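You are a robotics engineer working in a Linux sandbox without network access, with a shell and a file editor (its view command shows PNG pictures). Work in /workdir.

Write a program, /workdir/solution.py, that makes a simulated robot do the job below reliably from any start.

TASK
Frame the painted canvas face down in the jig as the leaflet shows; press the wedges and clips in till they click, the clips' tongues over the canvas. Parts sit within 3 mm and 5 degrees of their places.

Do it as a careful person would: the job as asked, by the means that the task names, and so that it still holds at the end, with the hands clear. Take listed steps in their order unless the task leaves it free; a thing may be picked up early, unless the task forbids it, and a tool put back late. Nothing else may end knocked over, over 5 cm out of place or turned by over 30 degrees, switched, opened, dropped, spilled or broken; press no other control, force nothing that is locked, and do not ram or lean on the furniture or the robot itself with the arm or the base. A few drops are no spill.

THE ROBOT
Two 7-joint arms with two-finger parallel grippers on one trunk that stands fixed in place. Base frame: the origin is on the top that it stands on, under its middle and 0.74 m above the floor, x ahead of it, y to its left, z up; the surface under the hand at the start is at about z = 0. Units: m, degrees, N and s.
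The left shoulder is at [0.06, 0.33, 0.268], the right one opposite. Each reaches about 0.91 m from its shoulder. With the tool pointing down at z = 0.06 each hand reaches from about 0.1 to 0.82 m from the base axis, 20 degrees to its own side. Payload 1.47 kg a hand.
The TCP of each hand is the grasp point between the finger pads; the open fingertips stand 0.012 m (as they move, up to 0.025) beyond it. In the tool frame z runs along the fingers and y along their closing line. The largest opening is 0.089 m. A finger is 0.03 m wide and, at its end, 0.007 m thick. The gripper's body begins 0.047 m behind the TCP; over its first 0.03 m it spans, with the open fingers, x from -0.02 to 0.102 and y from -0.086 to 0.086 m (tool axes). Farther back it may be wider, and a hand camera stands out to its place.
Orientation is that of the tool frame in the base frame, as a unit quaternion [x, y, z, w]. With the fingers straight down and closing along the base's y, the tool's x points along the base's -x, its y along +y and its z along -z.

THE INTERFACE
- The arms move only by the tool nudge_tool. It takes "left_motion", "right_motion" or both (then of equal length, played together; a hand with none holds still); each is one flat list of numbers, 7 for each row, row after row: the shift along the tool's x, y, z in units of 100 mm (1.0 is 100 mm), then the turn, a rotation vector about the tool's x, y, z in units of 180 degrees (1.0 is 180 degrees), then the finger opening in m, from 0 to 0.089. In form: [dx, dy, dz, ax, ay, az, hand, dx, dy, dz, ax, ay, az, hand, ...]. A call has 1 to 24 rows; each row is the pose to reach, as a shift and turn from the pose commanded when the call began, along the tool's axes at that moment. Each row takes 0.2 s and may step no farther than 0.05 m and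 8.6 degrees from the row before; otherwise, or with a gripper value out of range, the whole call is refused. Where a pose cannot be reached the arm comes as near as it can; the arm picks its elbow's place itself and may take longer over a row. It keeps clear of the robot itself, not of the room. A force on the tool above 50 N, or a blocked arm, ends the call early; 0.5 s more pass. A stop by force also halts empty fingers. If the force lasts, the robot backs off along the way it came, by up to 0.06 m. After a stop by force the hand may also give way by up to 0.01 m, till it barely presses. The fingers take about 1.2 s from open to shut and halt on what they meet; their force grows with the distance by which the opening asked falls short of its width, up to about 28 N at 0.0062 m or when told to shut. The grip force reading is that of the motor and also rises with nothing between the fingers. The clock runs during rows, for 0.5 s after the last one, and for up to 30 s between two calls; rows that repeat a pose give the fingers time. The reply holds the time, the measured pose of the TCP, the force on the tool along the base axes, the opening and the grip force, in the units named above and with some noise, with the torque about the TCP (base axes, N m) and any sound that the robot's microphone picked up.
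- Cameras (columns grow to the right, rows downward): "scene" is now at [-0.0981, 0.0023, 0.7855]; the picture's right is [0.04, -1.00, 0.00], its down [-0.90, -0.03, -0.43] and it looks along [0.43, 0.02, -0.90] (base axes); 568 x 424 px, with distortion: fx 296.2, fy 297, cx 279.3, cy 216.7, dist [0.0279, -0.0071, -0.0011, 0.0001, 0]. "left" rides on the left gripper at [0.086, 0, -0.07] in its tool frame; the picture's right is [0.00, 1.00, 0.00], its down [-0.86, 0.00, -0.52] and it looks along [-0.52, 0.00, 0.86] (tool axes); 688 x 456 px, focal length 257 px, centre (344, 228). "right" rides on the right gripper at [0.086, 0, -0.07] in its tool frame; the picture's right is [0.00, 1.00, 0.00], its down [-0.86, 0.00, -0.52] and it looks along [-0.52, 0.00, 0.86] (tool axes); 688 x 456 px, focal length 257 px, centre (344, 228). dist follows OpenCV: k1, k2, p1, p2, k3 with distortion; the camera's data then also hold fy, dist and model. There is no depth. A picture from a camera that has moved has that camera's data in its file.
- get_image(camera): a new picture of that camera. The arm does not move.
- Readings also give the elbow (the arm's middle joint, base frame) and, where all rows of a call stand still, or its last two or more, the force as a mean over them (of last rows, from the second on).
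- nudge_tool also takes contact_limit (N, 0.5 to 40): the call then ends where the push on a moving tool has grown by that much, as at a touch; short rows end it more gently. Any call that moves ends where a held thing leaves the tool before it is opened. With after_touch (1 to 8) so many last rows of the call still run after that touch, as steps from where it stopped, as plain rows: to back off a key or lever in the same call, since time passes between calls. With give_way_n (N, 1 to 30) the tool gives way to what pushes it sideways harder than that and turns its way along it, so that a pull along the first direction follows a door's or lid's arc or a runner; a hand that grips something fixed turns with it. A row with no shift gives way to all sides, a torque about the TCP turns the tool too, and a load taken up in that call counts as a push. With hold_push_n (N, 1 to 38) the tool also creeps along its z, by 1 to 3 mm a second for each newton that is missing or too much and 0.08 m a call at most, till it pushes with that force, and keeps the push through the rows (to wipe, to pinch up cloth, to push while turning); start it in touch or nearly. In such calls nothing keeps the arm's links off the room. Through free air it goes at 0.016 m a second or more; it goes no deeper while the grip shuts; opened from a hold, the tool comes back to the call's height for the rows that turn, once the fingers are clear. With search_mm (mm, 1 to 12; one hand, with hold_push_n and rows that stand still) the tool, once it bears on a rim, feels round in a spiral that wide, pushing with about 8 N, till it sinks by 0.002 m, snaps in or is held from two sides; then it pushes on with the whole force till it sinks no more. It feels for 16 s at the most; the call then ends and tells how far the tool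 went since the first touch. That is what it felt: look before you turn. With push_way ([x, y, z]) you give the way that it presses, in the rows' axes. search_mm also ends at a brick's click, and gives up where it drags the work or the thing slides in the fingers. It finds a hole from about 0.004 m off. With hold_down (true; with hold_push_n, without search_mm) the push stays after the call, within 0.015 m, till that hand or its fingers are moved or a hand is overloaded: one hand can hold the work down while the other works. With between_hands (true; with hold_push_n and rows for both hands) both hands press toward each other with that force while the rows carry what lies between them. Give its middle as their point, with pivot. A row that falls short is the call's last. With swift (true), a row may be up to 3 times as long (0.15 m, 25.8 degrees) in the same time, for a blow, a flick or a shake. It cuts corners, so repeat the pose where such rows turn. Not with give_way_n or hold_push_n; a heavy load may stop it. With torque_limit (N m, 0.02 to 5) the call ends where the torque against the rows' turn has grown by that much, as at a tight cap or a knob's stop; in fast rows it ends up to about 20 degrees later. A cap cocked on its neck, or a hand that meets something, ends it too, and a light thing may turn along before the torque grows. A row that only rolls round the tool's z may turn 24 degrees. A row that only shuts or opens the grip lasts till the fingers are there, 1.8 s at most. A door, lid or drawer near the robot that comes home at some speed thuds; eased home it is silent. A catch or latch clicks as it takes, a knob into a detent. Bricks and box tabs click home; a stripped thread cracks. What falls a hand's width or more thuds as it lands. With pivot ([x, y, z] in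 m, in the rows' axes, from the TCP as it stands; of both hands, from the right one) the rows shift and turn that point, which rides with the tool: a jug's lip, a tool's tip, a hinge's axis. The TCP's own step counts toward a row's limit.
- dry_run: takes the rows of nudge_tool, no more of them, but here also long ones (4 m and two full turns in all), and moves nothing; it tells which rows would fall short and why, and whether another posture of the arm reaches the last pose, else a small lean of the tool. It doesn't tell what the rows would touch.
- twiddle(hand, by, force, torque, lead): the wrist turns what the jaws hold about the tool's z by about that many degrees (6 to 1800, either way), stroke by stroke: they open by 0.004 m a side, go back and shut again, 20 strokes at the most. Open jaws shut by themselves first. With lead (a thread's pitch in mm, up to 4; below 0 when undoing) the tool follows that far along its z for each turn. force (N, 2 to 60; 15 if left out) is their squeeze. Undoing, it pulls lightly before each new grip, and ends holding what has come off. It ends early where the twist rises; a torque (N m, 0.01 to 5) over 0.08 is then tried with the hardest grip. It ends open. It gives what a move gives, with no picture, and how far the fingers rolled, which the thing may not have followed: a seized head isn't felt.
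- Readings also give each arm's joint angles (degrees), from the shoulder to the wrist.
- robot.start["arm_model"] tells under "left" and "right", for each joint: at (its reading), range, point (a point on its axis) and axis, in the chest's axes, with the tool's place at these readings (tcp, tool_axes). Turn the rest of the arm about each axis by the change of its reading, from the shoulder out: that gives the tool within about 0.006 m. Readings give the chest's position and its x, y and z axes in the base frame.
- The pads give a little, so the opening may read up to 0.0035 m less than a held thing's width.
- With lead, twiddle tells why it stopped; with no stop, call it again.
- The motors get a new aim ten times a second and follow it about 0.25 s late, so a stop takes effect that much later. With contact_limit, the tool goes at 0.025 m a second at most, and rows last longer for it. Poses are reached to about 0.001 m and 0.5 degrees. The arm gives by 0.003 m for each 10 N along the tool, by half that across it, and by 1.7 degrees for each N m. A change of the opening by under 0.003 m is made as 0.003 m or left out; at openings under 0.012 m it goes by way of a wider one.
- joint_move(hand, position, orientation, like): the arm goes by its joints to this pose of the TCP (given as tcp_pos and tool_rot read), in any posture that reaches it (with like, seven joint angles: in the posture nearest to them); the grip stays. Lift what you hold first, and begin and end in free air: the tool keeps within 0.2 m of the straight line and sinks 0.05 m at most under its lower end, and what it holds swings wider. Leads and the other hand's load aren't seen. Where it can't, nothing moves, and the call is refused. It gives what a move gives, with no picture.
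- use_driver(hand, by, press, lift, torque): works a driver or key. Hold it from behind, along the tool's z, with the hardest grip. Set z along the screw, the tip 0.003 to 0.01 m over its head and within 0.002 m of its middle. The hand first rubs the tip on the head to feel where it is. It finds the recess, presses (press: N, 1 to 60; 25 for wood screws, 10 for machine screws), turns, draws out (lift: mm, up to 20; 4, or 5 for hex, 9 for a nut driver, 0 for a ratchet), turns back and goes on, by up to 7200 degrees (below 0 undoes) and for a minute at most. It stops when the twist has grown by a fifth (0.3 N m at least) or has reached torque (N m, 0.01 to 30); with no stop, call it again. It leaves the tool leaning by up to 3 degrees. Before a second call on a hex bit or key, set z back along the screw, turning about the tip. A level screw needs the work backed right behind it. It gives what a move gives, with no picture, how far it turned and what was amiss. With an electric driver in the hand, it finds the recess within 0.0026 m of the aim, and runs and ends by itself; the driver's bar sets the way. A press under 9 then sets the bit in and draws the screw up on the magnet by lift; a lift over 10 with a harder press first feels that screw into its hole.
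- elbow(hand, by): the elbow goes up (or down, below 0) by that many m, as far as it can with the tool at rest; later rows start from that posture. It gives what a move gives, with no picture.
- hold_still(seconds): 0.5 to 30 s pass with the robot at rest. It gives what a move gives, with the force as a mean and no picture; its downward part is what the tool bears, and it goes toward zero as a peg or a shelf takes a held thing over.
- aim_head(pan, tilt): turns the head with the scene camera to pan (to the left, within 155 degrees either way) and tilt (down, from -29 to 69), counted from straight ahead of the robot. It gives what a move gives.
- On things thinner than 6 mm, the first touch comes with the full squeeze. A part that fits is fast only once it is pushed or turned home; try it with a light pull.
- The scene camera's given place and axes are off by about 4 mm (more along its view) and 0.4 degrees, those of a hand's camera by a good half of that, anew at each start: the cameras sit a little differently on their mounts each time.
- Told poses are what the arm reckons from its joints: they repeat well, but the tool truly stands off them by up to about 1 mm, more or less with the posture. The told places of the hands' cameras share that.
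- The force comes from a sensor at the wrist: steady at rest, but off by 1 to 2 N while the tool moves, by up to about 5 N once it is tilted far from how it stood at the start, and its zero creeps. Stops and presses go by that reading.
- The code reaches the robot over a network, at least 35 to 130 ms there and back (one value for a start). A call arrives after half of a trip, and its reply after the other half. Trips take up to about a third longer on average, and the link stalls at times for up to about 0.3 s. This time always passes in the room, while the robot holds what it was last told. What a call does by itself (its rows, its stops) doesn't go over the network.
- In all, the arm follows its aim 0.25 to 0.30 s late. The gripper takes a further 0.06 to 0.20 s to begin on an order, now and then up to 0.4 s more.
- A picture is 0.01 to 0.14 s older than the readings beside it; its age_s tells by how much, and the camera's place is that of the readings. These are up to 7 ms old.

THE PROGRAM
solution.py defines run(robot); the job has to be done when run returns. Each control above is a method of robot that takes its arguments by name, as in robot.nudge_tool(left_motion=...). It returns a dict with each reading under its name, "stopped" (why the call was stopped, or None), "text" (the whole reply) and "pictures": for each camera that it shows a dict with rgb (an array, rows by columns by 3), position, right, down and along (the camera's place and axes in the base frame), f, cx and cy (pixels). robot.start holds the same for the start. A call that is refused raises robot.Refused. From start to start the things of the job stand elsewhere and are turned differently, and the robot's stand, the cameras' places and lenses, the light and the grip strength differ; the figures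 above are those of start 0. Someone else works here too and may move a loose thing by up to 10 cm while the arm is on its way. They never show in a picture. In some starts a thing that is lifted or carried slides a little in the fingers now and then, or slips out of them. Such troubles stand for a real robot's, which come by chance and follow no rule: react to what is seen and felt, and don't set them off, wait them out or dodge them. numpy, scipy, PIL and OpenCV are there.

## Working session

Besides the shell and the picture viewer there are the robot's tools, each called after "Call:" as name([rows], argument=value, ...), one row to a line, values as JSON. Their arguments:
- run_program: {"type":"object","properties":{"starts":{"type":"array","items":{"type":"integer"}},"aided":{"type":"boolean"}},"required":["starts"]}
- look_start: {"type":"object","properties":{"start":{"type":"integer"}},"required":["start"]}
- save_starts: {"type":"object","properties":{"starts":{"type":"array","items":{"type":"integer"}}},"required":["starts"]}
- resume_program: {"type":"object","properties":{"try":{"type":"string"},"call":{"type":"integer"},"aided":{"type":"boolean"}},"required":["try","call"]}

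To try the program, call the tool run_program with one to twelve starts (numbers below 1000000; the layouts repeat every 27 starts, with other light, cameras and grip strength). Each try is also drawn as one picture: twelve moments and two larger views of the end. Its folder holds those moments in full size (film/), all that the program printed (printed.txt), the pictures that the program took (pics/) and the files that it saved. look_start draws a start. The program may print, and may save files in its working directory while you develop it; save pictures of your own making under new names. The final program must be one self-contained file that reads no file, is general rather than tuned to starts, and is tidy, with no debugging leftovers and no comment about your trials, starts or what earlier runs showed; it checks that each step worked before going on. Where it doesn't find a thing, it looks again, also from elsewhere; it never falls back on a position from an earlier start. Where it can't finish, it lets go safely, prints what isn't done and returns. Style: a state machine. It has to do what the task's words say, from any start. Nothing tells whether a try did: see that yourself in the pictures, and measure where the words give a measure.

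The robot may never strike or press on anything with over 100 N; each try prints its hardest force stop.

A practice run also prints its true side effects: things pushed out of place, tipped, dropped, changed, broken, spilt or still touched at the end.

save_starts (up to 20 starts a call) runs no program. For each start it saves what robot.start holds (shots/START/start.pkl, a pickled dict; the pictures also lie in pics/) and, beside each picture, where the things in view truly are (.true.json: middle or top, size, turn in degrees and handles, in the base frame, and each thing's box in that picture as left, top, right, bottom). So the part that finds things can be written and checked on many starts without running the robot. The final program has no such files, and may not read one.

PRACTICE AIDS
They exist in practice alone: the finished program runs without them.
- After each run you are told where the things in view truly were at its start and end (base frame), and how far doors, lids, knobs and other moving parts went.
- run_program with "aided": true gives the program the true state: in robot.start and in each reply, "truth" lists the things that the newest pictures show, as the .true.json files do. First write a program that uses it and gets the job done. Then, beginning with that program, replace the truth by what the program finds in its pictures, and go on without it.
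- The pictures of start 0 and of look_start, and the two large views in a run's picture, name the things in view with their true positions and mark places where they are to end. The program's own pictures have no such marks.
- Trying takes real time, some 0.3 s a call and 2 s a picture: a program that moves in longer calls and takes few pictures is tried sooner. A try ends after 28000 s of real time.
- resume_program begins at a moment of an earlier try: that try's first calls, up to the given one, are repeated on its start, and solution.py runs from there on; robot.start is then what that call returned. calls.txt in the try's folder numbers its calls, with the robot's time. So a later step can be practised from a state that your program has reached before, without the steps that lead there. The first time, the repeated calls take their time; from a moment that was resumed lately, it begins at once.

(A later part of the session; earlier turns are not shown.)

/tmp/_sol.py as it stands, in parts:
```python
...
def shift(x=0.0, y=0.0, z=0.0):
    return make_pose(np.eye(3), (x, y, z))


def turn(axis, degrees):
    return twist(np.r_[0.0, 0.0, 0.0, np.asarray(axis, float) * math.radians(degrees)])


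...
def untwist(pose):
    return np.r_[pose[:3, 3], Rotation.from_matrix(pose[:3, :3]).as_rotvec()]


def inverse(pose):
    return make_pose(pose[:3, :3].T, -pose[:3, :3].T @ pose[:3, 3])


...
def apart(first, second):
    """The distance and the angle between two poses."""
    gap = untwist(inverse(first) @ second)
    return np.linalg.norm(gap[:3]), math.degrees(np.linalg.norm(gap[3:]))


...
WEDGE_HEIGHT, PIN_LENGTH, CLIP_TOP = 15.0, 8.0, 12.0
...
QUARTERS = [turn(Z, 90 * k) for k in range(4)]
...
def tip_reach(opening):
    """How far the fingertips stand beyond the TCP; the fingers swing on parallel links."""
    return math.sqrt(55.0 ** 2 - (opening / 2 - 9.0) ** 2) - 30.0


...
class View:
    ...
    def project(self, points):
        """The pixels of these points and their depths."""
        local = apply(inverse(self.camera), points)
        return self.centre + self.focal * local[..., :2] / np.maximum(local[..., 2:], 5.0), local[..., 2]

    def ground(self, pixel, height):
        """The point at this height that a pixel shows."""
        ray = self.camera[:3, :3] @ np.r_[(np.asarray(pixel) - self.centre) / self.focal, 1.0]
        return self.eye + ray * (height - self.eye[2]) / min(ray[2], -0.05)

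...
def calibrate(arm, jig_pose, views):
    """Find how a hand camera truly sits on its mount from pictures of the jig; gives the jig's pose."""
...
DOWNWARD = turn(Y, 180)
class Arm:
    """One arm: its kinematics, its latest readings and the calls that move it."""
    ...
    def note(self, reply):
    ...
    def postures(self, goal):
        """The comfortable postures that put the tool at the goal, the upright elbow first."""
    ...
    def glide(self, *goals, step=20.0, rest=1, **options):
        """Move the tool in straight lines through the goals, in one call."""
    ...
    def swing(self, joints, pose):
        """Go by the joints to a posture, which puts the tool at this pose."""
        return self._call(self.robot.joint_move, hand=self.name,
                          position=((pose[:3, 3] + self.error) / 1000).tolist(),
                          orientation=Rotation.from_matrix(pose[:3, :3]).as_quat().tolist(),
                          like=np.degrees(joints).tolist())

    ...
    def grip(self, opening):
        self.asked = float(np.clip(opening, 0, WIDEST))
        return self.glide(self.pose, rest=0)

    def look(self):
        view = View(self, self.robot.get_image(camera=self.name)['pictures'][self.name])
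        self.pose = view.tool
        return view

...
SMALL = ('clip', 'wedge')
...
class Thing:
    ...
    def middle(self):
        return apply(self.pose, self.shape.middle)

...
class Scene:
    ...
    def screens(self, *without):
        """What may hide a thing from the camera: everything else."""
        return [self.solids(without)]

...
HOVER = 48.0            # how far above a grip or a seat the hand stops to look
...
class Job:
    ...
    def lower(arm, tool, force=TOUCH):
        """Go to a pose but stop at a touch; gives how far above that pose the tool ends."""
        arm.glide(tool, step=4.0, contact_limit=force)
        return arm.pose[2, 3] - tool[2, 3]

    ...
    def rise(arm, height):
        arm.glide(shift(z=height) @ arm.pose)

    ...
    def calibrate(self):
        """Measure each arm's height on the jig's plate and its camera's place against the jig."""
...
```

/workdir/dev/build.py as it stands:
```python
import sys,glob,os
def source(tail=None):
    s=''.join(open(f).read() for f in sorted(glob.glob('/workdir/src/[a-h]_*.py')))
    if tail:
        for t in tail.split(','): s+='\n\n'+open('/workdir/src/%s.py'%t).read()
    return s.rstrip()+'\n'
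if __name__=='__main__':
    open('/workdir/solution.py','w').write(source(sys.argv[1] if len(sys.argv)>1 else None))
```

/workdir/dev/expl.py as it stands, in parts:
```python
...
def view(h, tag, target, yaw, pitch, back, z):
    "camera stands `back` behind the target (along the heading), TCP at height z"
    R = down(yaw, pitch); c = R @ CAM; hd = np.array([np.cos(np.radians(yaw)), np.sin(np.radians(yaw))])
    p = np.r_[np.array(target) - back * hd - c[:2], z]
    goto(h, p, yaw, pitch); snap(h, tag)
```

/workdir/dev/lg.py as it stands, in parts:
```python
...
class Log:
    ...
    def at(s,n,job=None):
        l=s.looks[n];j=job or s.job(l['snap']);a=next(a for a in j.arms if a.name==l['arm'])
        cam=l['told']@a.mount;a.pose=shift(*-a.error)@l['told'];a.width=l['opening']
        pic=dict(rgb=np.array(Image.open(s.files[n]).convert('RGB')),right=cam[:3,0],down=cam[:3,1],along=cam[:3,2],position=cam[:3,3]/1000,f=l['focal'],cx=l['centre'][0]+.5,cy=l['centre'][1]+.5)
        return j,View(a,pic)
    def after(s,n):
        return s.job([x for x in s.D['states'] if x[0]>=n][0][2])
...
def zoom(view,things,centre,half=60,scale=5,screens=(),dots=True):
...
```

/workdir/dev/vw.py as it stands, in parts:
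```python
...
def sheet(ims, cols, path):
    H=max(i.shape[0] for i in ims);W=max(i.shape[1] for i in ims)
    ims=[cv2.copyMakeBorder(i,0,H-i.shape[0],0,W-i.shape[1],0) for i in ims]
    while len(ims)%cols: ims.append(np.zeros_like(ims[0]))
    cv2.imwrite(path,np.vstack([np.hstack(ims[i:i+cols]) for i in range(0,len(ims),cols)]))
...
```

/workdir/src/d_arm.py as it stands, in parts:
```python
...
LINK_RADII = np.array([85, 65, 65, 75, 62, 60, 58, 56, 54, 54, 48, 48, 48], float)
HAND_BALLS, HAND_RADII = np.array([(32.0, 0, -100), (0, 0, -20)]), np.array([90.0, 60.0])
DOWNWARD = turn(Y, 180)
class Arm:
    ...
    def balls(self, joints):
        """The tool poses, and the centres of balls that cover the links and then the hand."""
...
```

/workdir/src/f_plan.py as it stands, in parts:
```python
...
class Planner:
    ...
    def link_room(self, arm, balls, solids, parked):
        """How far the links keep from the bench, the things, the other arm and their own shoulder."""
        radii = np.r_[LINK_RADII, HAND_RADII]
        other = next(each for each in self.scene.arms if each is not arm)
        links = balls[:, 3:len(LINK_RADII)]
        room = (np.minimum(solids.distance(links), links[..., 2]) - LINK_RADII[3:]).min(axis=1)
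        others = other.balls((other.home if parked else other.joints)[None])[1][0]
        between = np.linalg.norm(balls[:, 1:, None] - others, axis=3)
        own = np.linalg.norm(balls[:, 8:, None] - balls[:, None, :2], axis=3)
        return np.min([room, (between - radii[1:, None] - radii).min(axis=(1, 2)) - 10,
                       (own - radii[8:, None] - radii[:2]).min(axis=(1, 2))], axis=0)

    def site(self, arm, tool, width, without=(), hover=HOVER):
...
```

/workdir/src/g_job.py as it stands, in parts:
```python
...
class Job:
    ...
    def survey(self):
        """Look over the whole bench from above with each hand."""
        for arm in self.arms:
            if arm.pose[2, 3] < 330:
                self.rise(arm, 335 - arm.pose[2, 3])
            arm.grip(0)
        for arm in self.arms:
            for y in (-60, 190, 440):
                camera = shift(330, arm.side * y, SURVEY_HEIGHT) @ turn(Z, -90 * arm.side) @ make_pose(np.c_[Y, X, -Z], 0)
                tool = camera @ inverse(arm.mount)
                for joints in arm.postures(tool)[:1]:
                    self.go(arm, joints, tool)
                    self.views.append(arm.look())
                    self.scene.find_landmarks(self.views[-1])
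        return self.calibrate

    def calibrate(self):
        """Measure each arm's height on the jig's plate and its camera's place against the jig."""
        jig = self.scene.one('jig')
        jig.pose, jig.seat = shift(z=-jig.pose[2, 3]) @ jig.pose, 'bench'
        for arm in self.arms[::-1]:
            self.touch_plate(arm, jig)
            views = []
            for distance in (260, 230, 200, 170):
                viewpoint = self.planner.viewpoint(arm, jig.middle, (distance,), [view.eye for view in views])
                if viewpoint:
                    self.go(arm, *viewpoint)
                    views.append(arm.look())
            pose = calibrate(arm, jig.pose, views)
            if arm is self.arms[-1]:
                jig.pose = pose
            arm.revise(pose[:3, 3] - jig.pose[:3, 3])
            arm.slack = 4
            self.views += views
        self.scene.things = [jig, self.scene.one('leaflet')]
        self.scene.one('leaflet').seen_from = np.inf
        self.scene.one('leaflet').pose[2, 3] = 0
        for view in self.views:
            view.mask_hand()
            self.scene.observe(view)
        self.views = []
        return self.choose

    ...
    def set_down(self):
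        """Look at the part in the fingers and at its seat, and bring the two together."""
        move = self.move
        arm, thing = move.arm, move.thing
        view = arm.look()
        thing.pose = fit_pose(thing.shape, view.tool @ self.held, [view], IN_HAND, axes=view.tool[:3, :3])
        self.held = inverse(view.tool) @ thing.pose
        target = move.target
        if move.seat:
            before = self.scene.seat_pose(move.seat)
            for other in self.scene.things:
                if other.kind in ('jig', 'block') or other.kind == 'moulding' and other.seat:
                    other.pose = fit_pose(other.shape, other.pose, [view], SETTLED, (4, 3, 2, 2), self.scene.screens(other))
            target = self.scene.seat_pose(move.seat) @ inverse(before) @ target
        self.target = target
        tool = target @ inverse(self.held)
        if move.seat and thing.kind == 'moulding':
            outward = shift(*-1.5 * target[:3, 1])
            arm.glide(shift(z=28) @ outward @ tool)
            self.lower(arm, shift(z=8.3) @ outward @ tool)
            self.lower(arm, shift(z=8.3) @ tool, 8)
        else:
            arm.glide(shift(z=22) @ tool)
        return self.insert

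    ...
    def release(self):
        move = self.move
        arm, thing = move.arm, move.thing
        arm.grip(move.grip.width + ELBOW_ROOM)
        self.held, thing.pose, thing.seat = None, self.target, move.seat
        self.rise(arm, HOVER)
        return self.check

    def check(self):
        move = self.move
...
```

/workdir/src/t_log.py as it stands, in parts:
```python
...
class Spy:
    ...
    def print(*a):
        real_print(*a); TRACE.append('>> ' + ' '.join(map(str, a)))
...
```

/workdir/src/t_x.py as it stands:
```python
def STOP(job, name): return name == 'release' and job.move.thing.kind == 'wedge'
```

Call:
resume_program(try="007_start1", call=115, aided=true)

```text
start 1: the program ran to its end; ended at 323 s after 95 calls; force stops 0; side effects: none; picture: runs/009_start1/film.png
truly, at the start (base frame, m): frame molding middle [0.212, 0.088, 0.009], turned 0.0 degrees; frame molding middle [0.409, 0.188, 0.009], turned 179.0 degrees; frame molding middle [0.276, -0.286, 0.009], turned 3.0 degrees; frame molding middle [0.346, -0.353, 0.009], turned 0.0 degrees; painted canvas middle [0.24, -0.494, 0.013], turned -83.0 degrees; corner wedge middle [0.192, 0.263, 0.008], turned 98.0 degrees; canvas clip middle [0.336, 0.426, 0.008], turned 147.0 degrees; corner wedge middle [0.378, 0.133, 0.008], turned -77.0 degrees; canvas clip middle [0.347, 0.252, 0.008], turned 7.0 degrees; corner wedge middle [0.385, 0.06, 0.008], turned -54.0 degrees; canvas clip middle [0.562, 0.207, 0.008], turned 125.0 degrees; corner wedge middle [0.514, 0.249, 0.008], turned 14.0 degrees; canvas clip middle [0.268, 0.259, 0.008], turned 9.0 degrees; clip block middle [0.35, 0.32, 0.007], turned -90.0 degrees; framing leaflet middle [0.618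, -0.095, 0.133], turned -90.0 degrees
truly, at the end (base frame, m): frame molding middle [0.305, -0.189, 0.021], turned 0.0 degrees; frame molding middle [0.306, -0.012, 0.021], turned 180.0 degrees; frame molding middle [0.393, -0.103, 0.031], turned 91.0 degrees; frame molding middle [0.216, -0.099, 0.021], turned -90.0 degrees; painted canvas middle [0.24, -0.494, 0.013], turned -83.0 degrees; corner wedge middle [0.192, 0.263, 0.008], turned 98.0 degrees; canvas clip middle [0.336, 0.426, 0.008], turned 147.0 degrees; corner wedge middle [0.378, 0.133, 0.008], turned -77.0 degrees; canvas clip middle [0.347, 0.252, 0.008], turned 7.0 degrees; corner wedge middle [0.385, 0.06, 0.008], turned -54.0 degrees; canvas clip middle [0.562, 0.207, 0.008], turned 125.0 degrees; corner wedge middle [0.514, 0.249, 0.008], turned 14.0 degrees; canvas clip middle [0.268, 0.259, 0.008], turned 9.0 degrees; felt pad middle [0.24, -0.494, 0.002], turned -83.0 degrees; framing leaflet middle [0.618, -0.095, 0.133], turned -90.0 degrees; clip block middle [0.35, 0.32, 0.007], turned -90.0 degrees
et the other arm', 178.0, '0.0')
other -60 90 ('the arm would meet the other arm', 178.0, '0.0')
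other -60 180 ('the arm would meet the other arm', 178.0, '0.0')
other -60 225 ('the arm would meet the other arm', 178.0, '0.0')
other -60 270 ('the arm would meet the other arm', 178.0, '0.0')
other -60 315 ('the arm would meet the other arm', 178.0, '0.0')
post 0 0 ("the arm would meet the robot's body", 123.0, '0.0')
post 0 45 ("the arm would meet the robot's body", 83.0, '0.0')
post 0 90 ("the arm would meet the robot's body", 96.0, '0.0')
post 0 135 ("the arm would meet the robot's body", 79.0, '0.0')
post 0 180 ("the arm would meet the robot's body", 72.0, '0.0')
post 0 225 ("the arm would meet the robot's body", 79.0, '0.0')
post 0 270 ("the arm would meet the robot's body", 97.0, '0.0')
post 0 315 ("the arm would meet the robot's body", 82.0, '0.0')
post -35 0 ("the arm would meet the robot's body", 128.0, '0.0')
post -35 45 ("the arm would meet the robot's body", 82.0, '0.0')
post -35 90 ("the arm would meet the robot's body", 142.0, '0.0')
post -35 135 ("the arm would meet the robot's body", 79.0, '0.0')
post -35 180 ("the arm would meet the robot's body", 73.0, '0.0')
post -35 225 ("the arm would meet the robot's body", 77.0, '0.0')
post -35 270 ("the arm would meet the robot's body", 96.0, '0.0')
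post -35 315 ("the arm would meet the robot's body", 82.0, '0.0')
own 60 0 ("the arm would meet the robot's body", 210.0, '0.0')
own 60 45 ('joint 4 at its end (1 is at the shoulder)', 207.0, '0.0')
own 60 90 ('joint 4 at its end (1 is at the shoulder)', 174.0, '0.0')
own 60 135 ('joint 4 at its end (1 is at the shoulder)', 174.0, '0.0')
own 60 180 ('joint 4 at its end (1 is at the shoulder)', 174.0, '0.0')
own 60 225 ('joint 4 at its end (1 is at the shoulder)', 174.0, '0.0')
own 60 270 ('joint 4 at its end (1 is at the shoulder)', 175.0, '0.0')
own 60 315 ('joint 4 at its end (1 is at the shoulder)', 175.0, '0.0')
own 0 0 ("the arm would meet the robot's body", 221.0, '0.0')
own 0 45 ('joint 4 at its end (1 is at the shoulder)', 207.0, '0.0')
own 0 90 ('joint 4 at its end (1 is at the shoulder)', 174.0, '0.0')
own 0 135 ('joint 4 at its end (1 is at the shoulder)', 174.0, '0.0')
own 0 180 ('joint 4 at its end (1 is at the shoulder)', 174.0, '0.0')
own 0 225 ('joint 4 at its end (1 is at the shoulder)', 175.0, '0.0')
own 0 270 ('joint 4 at its end (1 is at the shoulder)', 175.0, '0.0')
own 0 315 ('joint 4 at its end (1 is at the shoulder)', 175.0, '0.0')
```

```bash
cd /workdir; head -9 runs/009_start1/printed.txt; python3 - <<'E'
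def sub(p,a,b,n=1):
    s=open(p).read(); assert a in s,(p,a); open(p,'w').write(s.replace(a,b) if n==0 else s.replace(a,b,n))
sub('src/d_arm.py',"HAND_BALLS, HAND_RADII = np.array([(32.0, 0, -100), (0, 0, -20)]), np.array([90.0, 60.0])",
"HAND_BALLS, HAND_RADII = np.array([(0, 0, -110), (32.0, 0, -100), (0, 0, -20)]), np.array([60.0, 90.0, 60.0])\nARM_GAP = 182.0         # the robot keeps the middle lines of its two arms this far apart")
sub('src/f_plan.py',"""        return np.min([room, (between - radii[1:, None] - radii).min(axis=(1, 2)) - 10,
""","""        return np.min([room, (between - radii[1:, None] - radii).min(axis=(1, 2)) - 10,
                       between[:, :-2, :-2].min(axis=(1, 2)) - ARM_GAP,
""")
sub('src/f_plan.py',"""        others = other.balls((other.home if parked else other.joints)[None])[1][0]
        between = np.linalg.norm(balls[:, 1:, None] - others, axis=3)
""","""        others = other.balls((other.home if parked else other.joints)[None])[1][0]
        between = np.linalg.norm(balls[:, 1:, None] - others, axis=3)
        between[:, :, 0] = np.linalg.norm(np.maximum((balls[:, 1:] - others[0]) * (1, 1, 1), (-np.inf, -np.inf, 0)), axis=2)
""")
sub('src/f_plan.py',"np.maximum((balls[:, 1:] - others[0]) * (1, 1, 1), (-np.inf, -np.inf, 0))","np.maximum(balls[:, 1:] - others[0], (-np.inf, -np.inf, 0))")
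E
cd dev; cat > t7.py <<'E'
from lg import *
ims=[]
for k in (19,15,20,24):
    D=pickle.load(open('/workdir/shots/%d/start.pkl'%k,'rb'));ims.append(cv2.resize((255*(bgr(D['pictures']['scene'])/255.)**.7).astype(np.uint8),None,fx=1.4,fy=1.4))
sheet(ims,2,'/workdir/pics/m1.png')
E
python3 t7.py
```

```text
other -20 0 ('the arm would meet the other arm', 181.0, '0.0')
other -20 45 ('the arm would meet the other arm', 176.0, '0.0')
other -20 90 ('the arm would meet the other arm', 195.0, '0.0')
other -20 135 ('the arm would meet the other arm', 163.0, '0.0')
other -20 180 ('the arm would meet the other arm', 175.0, '0.0')
other -20 225 ('the arm would meet the other arm', 164.0, '0.0')
other -20 270 ('the arm would meet the other arm', 163.0, '0.0')
other -20 315 ('the arm would meet the other arm', 175.0, '0.0')
other -60 0 ('the arm would meet the other arm', 178.0, '0.0')
```

View /workdir/pics/m1.png

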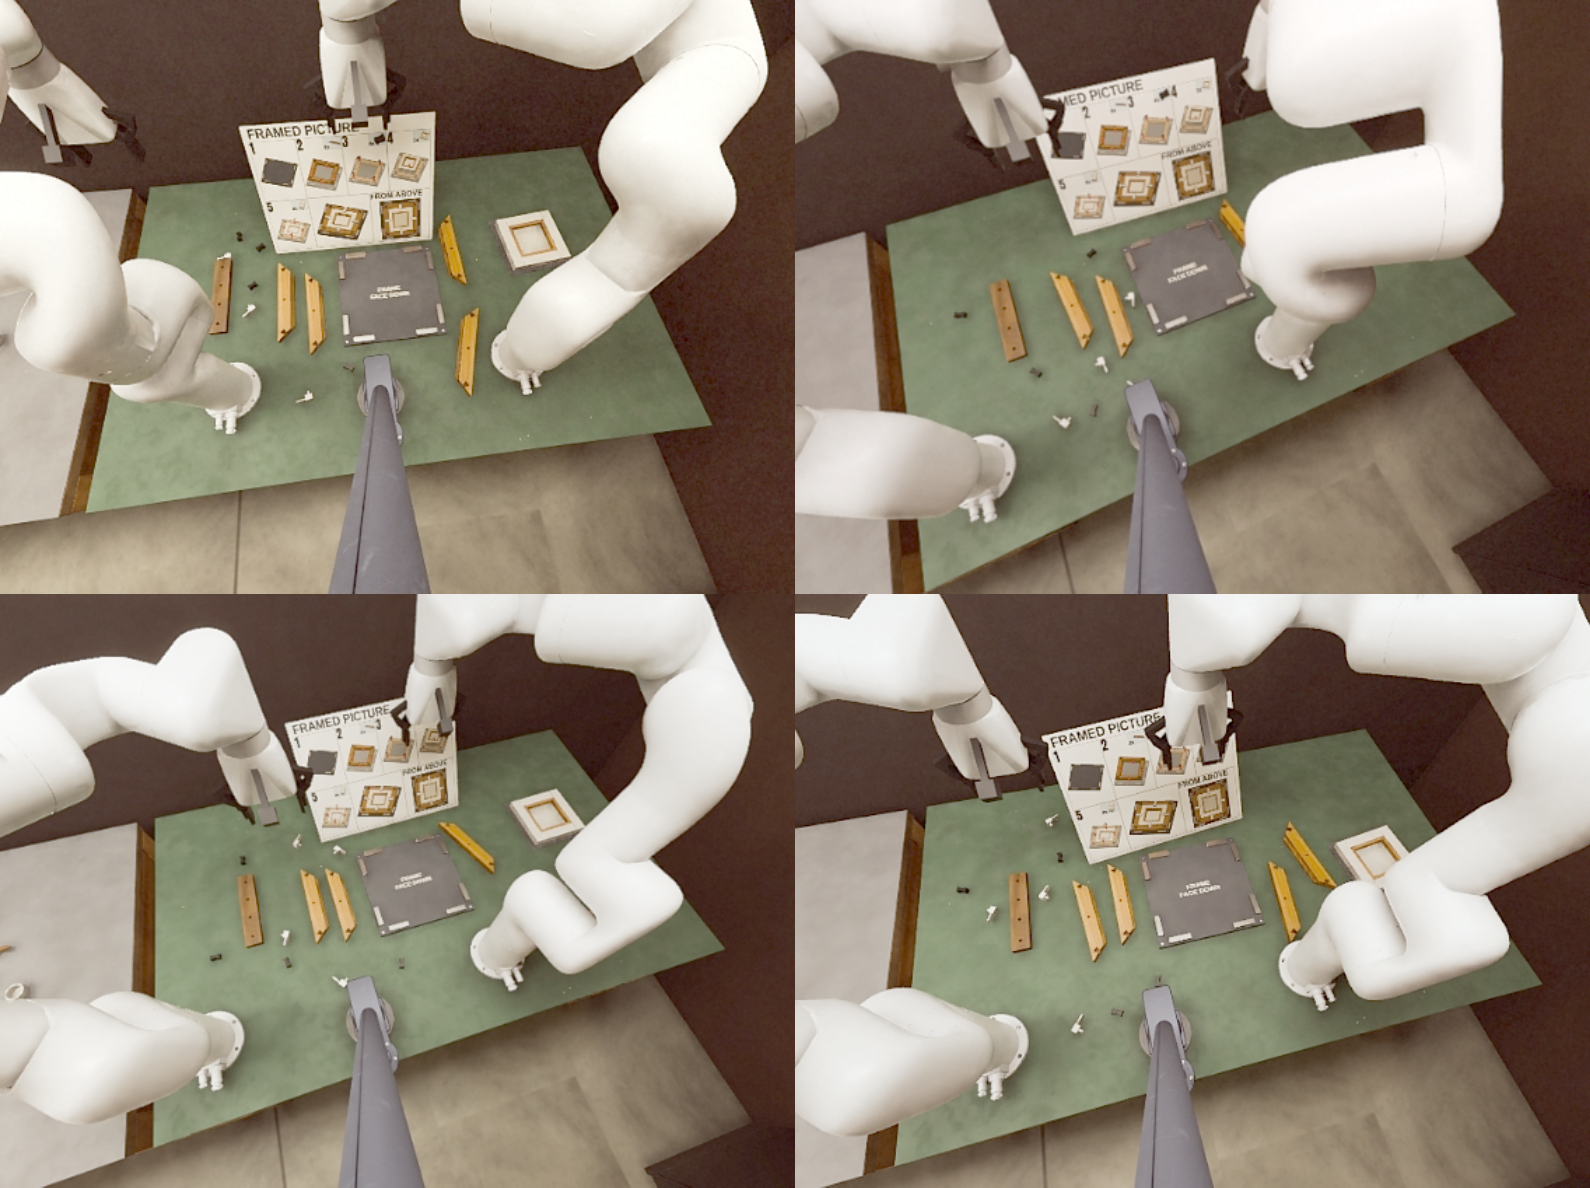

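```bash
cd /workdir; cat > dev/ed.py <<'E'
def sub(p,a,b,n=1):
    p='/workdir/src/'+p+'.py' if '/' not in p else p
    s=open(p).read(); assert a in s,(p,a); open(p,'w').write(s.replace(a,b) if n==0 else s.replace(a,b,n))
def between(p,a,b,new):
    p='/workdir/src/'+p+'.py'
    s=open(p).read(); i=s.index(a); j=s.index(b,i) if b else len(s); open(p,'w').write(s[:i]+new+s[j:])
E
cd dev; python3 - <<'E'
from ed import *
sub('g_job',"""            for distance in (260, 230, 200, 170):
                viewpoint = self.planner.viewpoint(arm, jig.middle, (distance,), [view.eye for view in views])
""","""            for distance, offset in ((250, 70 * Y), (180, -60 * X), (230, -70 * Y), (170, 30 * X)):
                viewpoint = self.planner.viewpoint(arm, jig.middle + offset, (distance,), [view.eye - view.spot + jig.middle + offset for view in views])
""")
sub('g_job',"""                    views.append(arm.look())
            pose = calibrate(arm, jig.pose, views)""","""                    views.append(arm.look())
                    views[-1].spot = jig.middle + offset
            pose = calibrate(arm, jig.pose, views + [view for view in self.views if view.arm is arm])""")
sub('g_job',"""            outward = shift(*-1.5 * target[:3, 1])""","""            outward = shift(*-4 * target[:3, 1])""")
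sub('g_job',"""            self.lower(arm, shift(z=8.3) @ tool, 8)""","""            self.lower(arm, shift(z=8.3) @ tool, 10)""")
sub('g_job',"""        return self.check

    def check""","""        return self.press if thing.kind in SMALL and move.seat and move.seat[0] != 'block' else self.check

    def press(self):
        move = self.move
        arm, thing = move.arm, move.thing
        arm.look()
        arm.grip(0)
        top = WEDGE_HEIGHT if thing.kind == 'wedge' else CLIP_TOP
        tools = [thing.pose @ shift(z=top + tip_reach(0)) @ quarter @ DOWNWARD for quarter in QUARTERS[::2]]
        tool = min(tools, key=lambda tool: apart(tool, arm.pose)[1])
        arm.glide(shift(z=15) @ tool)
        print('touch', self.lower(arm, shift(z=-3) @ tool, 2) - 3)
        for force in (5, 10, 15, 20, 30):
            arm.glide(arm.pose, rest=4, hold_push_n=force)
            print(force, arm.pose[2, 3] - tool[2, 3], arm.force)
        self.rise(arm, HOVER)
        return self.check

    def check""")
open('/workdir/src/t_x.py','w').write("def STOP(job, name): return name == 'approach' and job.move.thing.kind == 'canvas'\n")
E
cd ..; python3 dev/build.py t_log,t_x
```

```text
(no output)
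```

Call:
run_program(starts=[1], aided=true)

```text
start 1: the program ran to its end; ended at 278 s after 174 calls; force stops 0; side effects: none; picture: runs/010_start1/film.png
truly, at the start (base frame, m): frame molding middle [0.212, 0.088, 0.009], turned 0.0 degrees; frame molding middle [0.409, 0.188, 0.009], turned 179.0 degrees; frame molding middle [0.276, -0.286, 0.009], turned 3.0 degrees; frame molding middle [0.346, -0.353, 0.009], turned 0.0 degrees; painted canvas middle [0.24, -0.494, 0.013], turned -83.0 degrees; corner wedge middle [0.192, 0.263, 0.008], turned 98.0 degrees; canvas clip middle [0.336, 0.426, 0.008], turned 147.0 degrees; corner wedge middle [0.378, 0.133, 0.008], turned -77.0 degrees; canvas clip middle [0.347, 0.252, 0.008], turned 7.0 degrees; corner wedge middle [0.385, 0.06, 0.008], turned -54.0 degrees; canvas clip middle [0.562, 0.207, 0.008], turned 125.0 degrees; corner wedge middle [0.514, 0.249, 0.008], turned 14.0 degrees; canvas clip middle [0.268, 0.259, 0.008], turned 9.0 degrees; clip block middle [0.35, 0.32, 0.007], turned -90.0 degrees; framing leaflet middle [0.618, -0.095, 0.133], turned -90.0 degrees
truly, at the end (base frame, m): frame molding middle [0.216, -0.1, 0.021], turned -90.0 degrees; frame molding middle [0.304, -0.012, 0.021], turned 180.0 degrees; frame molding middle [0.306, -0.189, 0.021], turned 0.0 degrees; frame molding middle [0.394, -0.101, 0.021], turned 90.0 degrees; painted canvas middle [0.24, -0.494, 0.013], turned -83.0 degrees; corner wedge middle [0.392, -0.013, 0.034], turned 115.0 degrees; canvas clip middle [0.336, 0.426, 0.008], turned 147.0 degrees; corner wedge middle [0.378, 0.133, 0.008], turned -77.0 degrees; canvas clip middle [0.347, 0.252, 0.008], turned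 7.0 degrees; corner wedge middle [0.385, 0.06, 0.008], turned -54.0 degrees; canvas clip middle [0.562, 0.207, 0.008], turned 125.0 degrees; corner wedge middle [0.395, -0.189, 0.027], turned 0.0 degrees; canvas clip middle [0.268, 0.259, 0.008], turned 9.0 degrees; framing leaflet middle [0.618, -0.095, 0.133], turned -90.0 degrees; felt pad middle [0.24, -0.494, 0.002], turned -83.0 degrees
gap moulding ('moulding', 2) -0.3 0.0
check moulding [-0.41 -0.15 -0.37 -0.    0.   -0.  ] (np.float64(0.7506220775659929), np.float64(1.0))
gap moulding ('moulding', 0) -0.0 0.0
check moulding [ 0.76  0.39 -0.16 -0.   -0.    0.  ] (np.float64(0.7717164930715955), np.float64(1.0))
gap moulding ('moulding', 1) -0.2 0.0
check moulding [ 0.37  0.83 -0.02 -0.    0.    0.  ] (np.float64(0.7254206108192828), np.float64(0.994475138121547))
gap moulding ('moulding', 3) -0.3 0.0
check moulding [-0.25  0.28 -0.3  -0.   -0.   -0.  ] (np.float64(0.6391098486097727), np.float64(0.9943820224719101))
gap wedge ('wedge', 1) 10.9 4.625517324816936
touch 7.853213893572331
5 7.05321389357232 [-0.6  1.3  4.1]
10 6.753213893572337 [-2.6  2.1  9.8]
15 6.55321389357232 [-4.3  4.2 14.1]
20 6.353213893572303 [-6.4  6.  20. ]
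30 5.853213893572303 [-9.8  9.9 30.4]
check wedge [ 2.1   0.08 -0.09  0.    0.   -0.  ] (np.float64(0.3301907191486939), np.float64(0.6335403726708074))
gap wedge ('wedge', 0) 3.8 1.950000035579393
touch 1.2543366595180387
5 1.054336659518043 [-1.8  2.6  5.3]
10 0.8543366595180473 [-3.7  4.4 11.2]
15 0.7543366595180387 [-5.3  7.1 15.8]
20 -0.24566334048196126 [-5.5  9.1 20.6]
30 -0.34566334048195557 [-9.2 14.8 30.8]
check wedge [-0.59 -0.47  0.01  0.   -0.    0.  ] (np.float64(0.8784886832566361), np.float64(0.4906832298136646))
Trouble: nothing to move
calls 174 looks 35 cpu 20 troubles 1
```

```bash
cd /workdir; awk '/== approach.*wedge/{f=1} f' runs/010_start1/trace.txt | cut -c1-260 | grep -v "^== \(grasp\|carry\|release\|insert\|check\|choose\)"; cd dev; cat > t8.py <<'E'
from lg import *
L=Log(sys.argv[1]);ims=[]
for n in map(int,sys.argv[2:]):
    j,v=L.at(n);k=L.after(n);t=k.move.thing if k.move else j.move.thing
    things=[x for x in k.scene.things if x is t or x.seat and x.kind in('moulding','block','wedge','clip','canvas') or x.kind=='block']
    ims+=[zoom(v,things,t.middle+(v.ground(v.project(t.middle)[0]-(0,25),t.middle[2])-t.middle),70,3.4,dots=False),zoom(v,things,t.middle+(v.ground(v.project(t.middle)[0]-(0,25),t.middle[2])-t.middle),70,3.4,k.scene.screens(*[x for x in k.scene.things if x is not t]))]
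sheet(ims,4,'/workdir/pics/m1.png')
E
grep -n "look" ../runs/010_start1/trace.txt | tail -10
```

```text
== approach @115 cpu16 wedge [194. 260.   7.]->('wedge', 1) left w22 cost7.6
116 t186 nudge l  p[ 213.1 -100.9   94.5] F[-0.2  0.  -0.3] w30.5  
117 t188 joint l  p[268.1 198.4  90.7] F[ 0.3 -0.2  0.1] w30.5  
118 t190 joint l  p[195.6 263.9  83.9] F[-0.4  0.5 -0.5] w30.5  
119 look left
120 t192 nudge l  p[195.8 266.4  69.3] F[-0.8  0.5 -0.3] w30.5  
121 t194 nudge l cont=4.0 p[194.8 266.1  36.3] F[-1.   0.9 -0.5] w30.5  
122 t196 nudge l  p[195.  266.2  36.3] F[-1.   0.7 -0.2] w22.1  
123 t197 nudge l  p[195.2 266.4  66.5] F[-0.7  0.6 -0.4] w22.1  
124 t199 joint l  p[332.9 144.3  98.4] F[-0.7  0.4 -0.6] w22.1  
125 t201 joint l  p[396.1  -8.4 108.3] F[-0.7  0.2 -0.2] w22.1  
== set_down @125 cpu17
126 look left
127 t202 nudge l  p[397.6  -6.8  76.9] F[-0.7  0.5 -0.2] w22.1  
128 t204 nudge l cont=6 p[397.7  -5.6  66.1] F[-1.   0.4  0.4] w22.1 TOUCH {'stopped in row 5 (left hand)': "the force on the tool changed by as much as was asked; the commanded pose now lies on the row's line, as far along as the tool got"}
>> gap wedge ('wedge', 1) 10.9 4.625517324816936
129 t205 nudge l  p[397.6  -6.7  66.2] F[-0.8  0.2 -0.3] w30.8  
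130 t207 nudge l  p[397.7  -6.  114.1] F[-0.5  0.2 -0.1] w30.8  
== press @130 cpu17
131 look left
132 t208 nudge l  p[397.6  -6.1 113.9] F[-0.3  0.1 -0.1] w0.0  
133 t212 nudge l  p[393.9 -10.2  74.5] F[-0.1  0.2  0.1] w0.0  
134 t213 nudge l cont=2 p[394.  -10.2  67.7] F[ 0.   0.3 -0.1] w0.0 TOUCH {'stopped in row 4 (left hand)': "the force on the tool changed by as much as was asked; the commanded pose now lies on the row's line, as far along as the tool got"}
>> touch 7.853213893572331
135 t215 nudge l hold=5 p[394.5 -11.   66.9] F[-0.6  1.3  4.1] w0.0  
>> 5 7.05321389357232 [-0.6  1.3  4.1]
136 t217 nudge l hold=10 p[394.6 -11.1  66.6] F[-2.6  2.1  9.8] w0.0  
>> 10 6.753213893572337 [-2.6  2.1  9.8]
137 t218 nudge l hold=15 p[394.7 -11.3  66.4] F[-4.3  4.2 14.1] w0.0  
>> 15 6.55321389357232 [-4.3  4.2 14.1]
138 t220 nudge l hold=20 p[394.6 -11.7  66.2] F[-6.4  6.  20. ] w0.0  
>> 20 6.353213893572303 [-6.4  6.  20. ]
139 t222 nudge l hold=30 p[395.1 -12.1  65.7] F[-9.8  9.9 30.4] w0.0  
>> 30 5.853213893572303 [-9.8  9.9 30.4]
140 t223 nudge l  p[394.1 -11.1  99.6] F[ 0.2  0.  -0.3] w0.0  
141 look left
>> check wedge [ 2.1   0.08 -0.09  0.    0.   -0.  ] (np.float64(0.3301907191486939), np.float64(0.6335403726708074))
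== approach @141 cpu17 wedge [376. 134.   8.]->('wedge', 2) right w12 cost0.9
142 t226 nudge r  p[ 299.6 -618.8  329.5] F[0.2 0.3 0. ] w20.4  
143 t228 joint l  p[354.2 355.9 246.3] F[-0.3 -0.3  0. ] w0.0  
144 t231 joint l  p[299.9 620.6 331.5] F[-0.6  0.  -0.2] w0.0  
145 t233 joint r  p[ 397.4 -304.9  205.8] F[ 0.6  0.3 -0.1] w20.4  
146 t236 joint r  p[376.7 133.9  80.9] F[ 0.4  0.5 -0.1] w20.4  
147 look right
== approach @147 cpu18 wedge [515. 247.   8.]->('wedge', 0) left w12 cost0.9
148 t238 nudge l  p[300.3 620.1 331.4] F[-0.4 -0.1  0. ] w20.7  
149 t240 joint r  p[ 398.  -308.2  205.1] F[-0.1  0.7 -0.4] w20.4  
150 t242 joint r  p[ 300.1 -618.6  330. ] F[ 0.3  0.4 -0.6] w20.4  
151 t245 joint l  p[514.9 247.5  82.5] F[-0.1  0.7 -0.2] w20.7  
152 look left
153 t247 nudge l  p[515.8 248.8  68.5] F[-0.3  0.1  0. ] w20.7  
154 t250 nudge l cont=4.0 p[515.  249.   33.8] F[-0.1  0.2 -0.1] w20.7  
155 t251 nudge l  p[515.1 249.   33.9] F[-0.1  0.2  0. ] w12.0  
156 t252 nudge l  p[515.2 249.3  64.2] F[-0.2  0.1 -0.4] w12.0  
157 t254 joint l  p[529.6 141.7 104.7] F[-0.1  0.1 -0.2] w12.0  
158 t256 joint l  p[ 395.  -187.8  104. ] F[-0.1  0.2 -0.1] w12.0  
== set_down @158 cpu19
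159 look left
160 t259 nudge l  p[ 392.6 -191.3   75.3] F[-0.1  0.  -0.1] w12.0  
161 t261 nudge l cont=6 p[ 393.  -191.6   57.1] F[-0.2  0.4  0.7] w12.0 TOUCH {'stopped in row 7 (left hand)': "the force on the tool changed by as much as was asked; the commanded pose now lies on the row's line, as far along as the tool got"}
>> gap wedge ('wedge', 0) 3.8 1.950000035579393
162 t262 nudge l  p[ 392.9 -191.7   57.2] F[ 0.  -0.1  0.5] w20.7  
163 t264 nudge l  p[ 392.5 -191.6  105.1] F[ 0.  -0.1 -0.5] w20.7  
== press @163 cpu20
164 look left
165 t265 nudge l  p[ 392.8 -191.8  105. ] F[ 0.   0.  -0.2] w0.0  
166 t266 nudge l  p[ 395.  -189.1   74.9] F[-0.4  0.3 -0.1] w0.0  
167 t268 nudge l cont=2 p[ 395.4 -189.4   61.3] F[-0.3  0.3  0.6] w0.0 TOUCH {'stopped in row 6 (left hand)': "the force on the tool changed by as much as was asked; the commanded pose now lies on the row's line, as far along as the tool got"}
>> touch 1.2543366595180387
168 t270 nudge l hold=5 p[ 395.5 -189.8   61.1] F[-1.8  2.6  5.3] w0.0  
>> 5 1.054336659518043 [-1.8  2.6  5.3]
169 t271 nudge l hold=10 p[ 395.5 -189.8   60.9] F[-3.7  4.4 11.2] w0.0  
>> 10 0.8543366595180473 [-3.7  4.4 11.2]
170 t273 nudge l hold=15 p[ 395.6 -189.8   60.8] F[-5.3  7.1 15.8] w0.0  
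>> 15 0.7543366595180387 [-5.3  7.1 15.8]
171 t275 nudge l hold=20 p[ 395.4 -189.7   59.8] F[-5.5  9.1 20.6] w0.0  {'heard': 'snap'}
>> 20 -0.24566334048196126 [-5.5  9.1 20.6]
172 t276 nudge l hold=30 p[ 395.4 -189.8   59.7] F[-9.2 14.8 30.8] w0.0  
>> 30 -0.34566334048195557 [-9.2 14.8 30.8]
173 t278 nudge l  p[ 395.1 -189.2   89.7] F[-0.3 -0.2  0. ] w0.0  
174 look left
>> check wedge [-0.59 -0.47  0.01  0.   -0.    0.  ] (np.float64(0.8784886832566361), np.float64(0.4906832298136646))
>> Trouble: nothing to move
156:115 look left
163:119 look left
173:126 look left
182:131 look left
199:141 look left
208:147 look right
215:152 look left
225:159 look left
234:164 look left
251:174 look left
```

```bash
cd /workdir/dev; python3 t8.py 010 126 131 159 164 174 147
```

```text
(no output)
```

View /workdir/pics/m1.png

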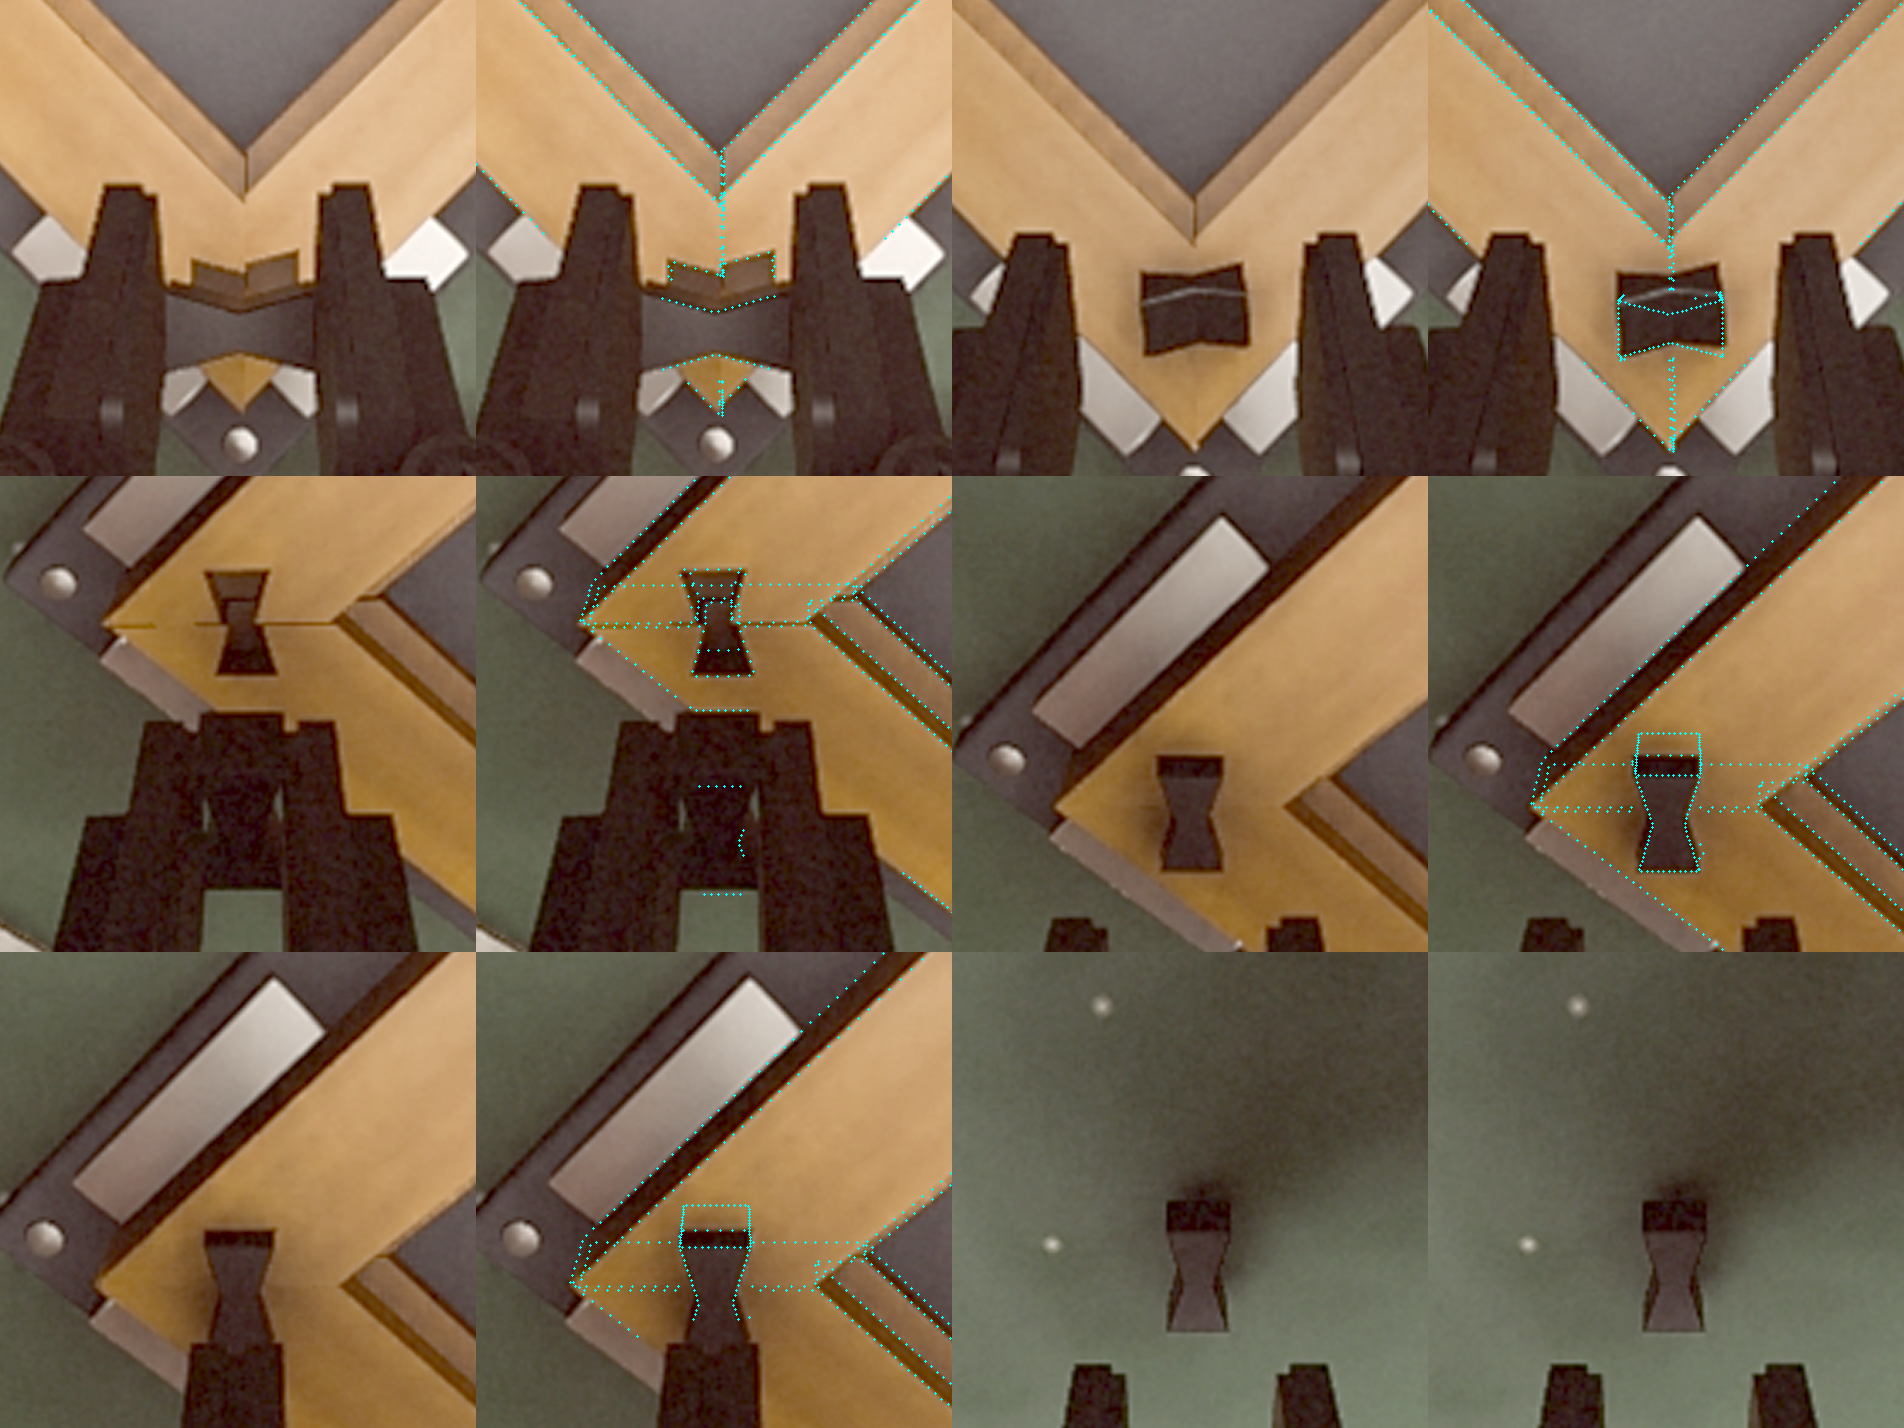

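```bash
cd /workdir; cat > src/t_y.py <<'E'
import pickle, re
np.set_printoptions(precision=2, suppress=True, linewidth=170)
def run(robot):
    old = pickle.load(open('/workdir/runs/010_start1/log.pkl', 'rb'))
    class R: pass
    r = R(); r.start = old['start']; r.Refused = robot.Refused; r.nudge_tool = robot.nudge_tool; r.joint_move = robot.joint_move
    a = Arm(r, 'left'); a.note(robot.start); a.asked = 20
    rng = np.random.default_rng(0); out = []
    a.glide(shift(z=60) @ a.pose)
    for k in range(24):
        g = shift(rng.uniform(220, 380), rng.uniform(-200, 200), 140) @ turn(Z, rng.uniform(90, 270)) @ DOWNWARD
        a.swing(a.postures(g)[0], g); cmd = g; rec = [(cmd, a.pose.copy())]
        t = shift(*rng.uniform(-2.5, 2.5, 2), -48) @ g @ turn(Z, rng.uniform(-1, 1))
        def go(goal, **o):
            a.pose = go.cmd; a.glide(goal, **o); go.cmd = goal; rec.append((goal, a.pose.copy()))
        go.cmd = g
        go(shift(z=22) @ t)
        go(shift(z=22) @ t, rest=4)
        go(shift(z=12) @ t, step=4, contact_limit=5)
        go(t, step=4, contact_limit=5)
        go(shift(0.6, 0, 0) @ t)
        go(shift(0.6, 0.6, 0) @ t)
        out.append(rec)
    E = np.array([[np.r_[m[:3, 3] - c[:3, 3], np.degrees(untwist(m @ inverse(c))[3:])] for c, m in rec] for rec in out])
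    print('mean\n', E.mean(0)); print('std\n', E.std(0)); print('step std\n', np.diff(E, axis=1).std(0)); print(E[:3, :, :3].reshape(3, -1))
    pickle.dump(E, open('probe.pkl', 'wb'))
E
python3 dev/build.py t_y
```

```text
(no output)
```

Call:
resume_program(try="010_start1", call=115, aided=true)

```text
start 1: the program ran to its end; ended at 437 s after 169 calls; force stops 0; side effects: none; picture: runs/011_start1/film.png
truly, at the start (base frame, m): frame molding middle [0.212, 0.088, 0.009], turned 0.0 degrees; frame molding middle [0.409, 0.188, 0.009], turned 179.0 degrees; frame molding middle [0.276, -0.286, 0.009], turned 3.0 degrees; frame molding middle [0.346, -0.353, 0.009], turned 0.0 degrees; painted canvas middle [0.24, -0.494, 0.013], turned -83.0 degrees; corner wedge middle [0.192, 0.263, 0.008], turned 98.0 degrees; canvas clip middle [0.336, 0.426, 0.008], turned 147.0 degrees; corner wedge middle [0.378, 0.133, 0.008], turned -77.0 degrees; canvas clip middle [0.347, 0.252, 0.008], turned 7.0 degrees; corner wedge middle [0.385, 0.06, 0.008], turned -54.0 degrees; canvas clip middle [0.562, 0.207, 0.008], turned 125.0 degrees; corner wedge middle [0.514, 0.249, 0.008], turned 14.0 degrees; canvas clip middle [0.268, 0.259, 0.008], turned 9.0 degrees; clip block middle [0.35, 0.32, 0.007], turned -90.0 degrees; framing leaflet middle [0.618, -0.095, 0.133], turned -90.0 degrees
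truly, at the end (base frame, m): frame molding middle [0.216, -0.1, 0.021], turned -90.0 degrees; frame molding middle [0.304, -0.011, 0.021], turned 180.0 degrees; frame molding middle [0.306, -0.189, 0.021], turned 0.0 degrees; frame molding middle [0.394, -0.098, 0.021], turned 90.0 degrees; painted canvas middle [0.24, -0.494, 0.013], turned -83.0 degrees; corner wedge middle [0.192, 0.263, 0.008], turned 98.0 degrees; canvas clip middle [0.336, 0.426, 0.008], turned 147.0 degrees; corner wedge middle [0.378, 0.133, 0.008], turned -77.0 degrees; canvas clip middle [0.347, 0.252, 0.008], turned 7.0 degrees; corner wedge middle [0.385, 0.06, 0.008], turned -54.0 degrees; canvas clip middle [0.562, 0.207, 0.008], turned 125.0 degrees; corner wedge middle [0.514, 0.249, 0.008], turned 14.0 degrees; canvas clip middle [0.268, 0.259, 0.008], turned 9.0 degrees; framing leaflet middle [0.618, -0.095, 0.133], turned -90.0 degrees; felt pad middle [0.24, -0.494, 0.002], turned -83.0 degrees; clip block middle [0.35, 0.32, 0.007], turned -90.0 degrees
mean
 [[-0.02 -0.01  0.05 -0.03 -0.02  0.01]
 [-0.11  0.09 -0.03  0.05  0.01  0.03]
 [-0.11  0.08  0.08  0.03 -0.01  0.03]
 [ 0.07  0.   -0.11  0.05  0.01  0.04]
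 [-0.07  0.06 -0.02  0.03  0.02  0.03]
 [-0.06 -0.05  0.14  0.01 -0.    0.04]
 [ 0.02  0.08  0.05  0.02  0.    0.04]]
std
 [[0.31 0.33 0.25 0.14 0.2  0.15]
 [0.32 0.26 0.25 0.13 0.14 0.17]
 [0.27 0.26 0.22 0.12 0.13 0.17]
 [0.19 0.23 0.27 0.13 0.13 0.17]
 [0.26 0.3  0.21 0.13 0.14 0.17]
 [0.39 0.25 0.21 0.12 0.14 0.17]
 [0.28 0.36 0.22 0.13 0.14 0.17]]
step std
 [[0.41 0.39 0.4  0.14 0.18 0.2 ]
 [0.09 0.07 0.13 0.05 0.04 0.03]
 [0.3  0.33 0.34 0.04 0.04 0.03]
 [0.37 0.42 0.34 0.04 0.05 0.04]
 [0.54 0.18 0.13 0.04 0.05 0.04]
 [0.22 0.5  0.18 0.03 0.02 0.  ]]
[[ 0.79  0.29  0.2   0.1  -0.18 -0.4   0.   -0.18 -0.3   0.2   0.12  0.1  -0.2   0.32  0.2   0.2  -0.08  0.2   0.1  -0.68  0.2 ]
 [ 0.44  0.3   0.4  -0.24  0.32 -0.3  -0.24  0.22 -0.1  -0.14  0.22 -0.1   0.16  0.02 -0.1  -0.34 -0.08  0.   -0.44  0.42 -0.1 ]
 [ 0.32 -0.03  0.1   0.54  0.15  0.2   0.44  0.25  0.1  -0.26 -0.15  0.5   0.24  0.15  0.2  -0.36  0.15  0.4  -0.36 -0.45  0.4 ]]
```

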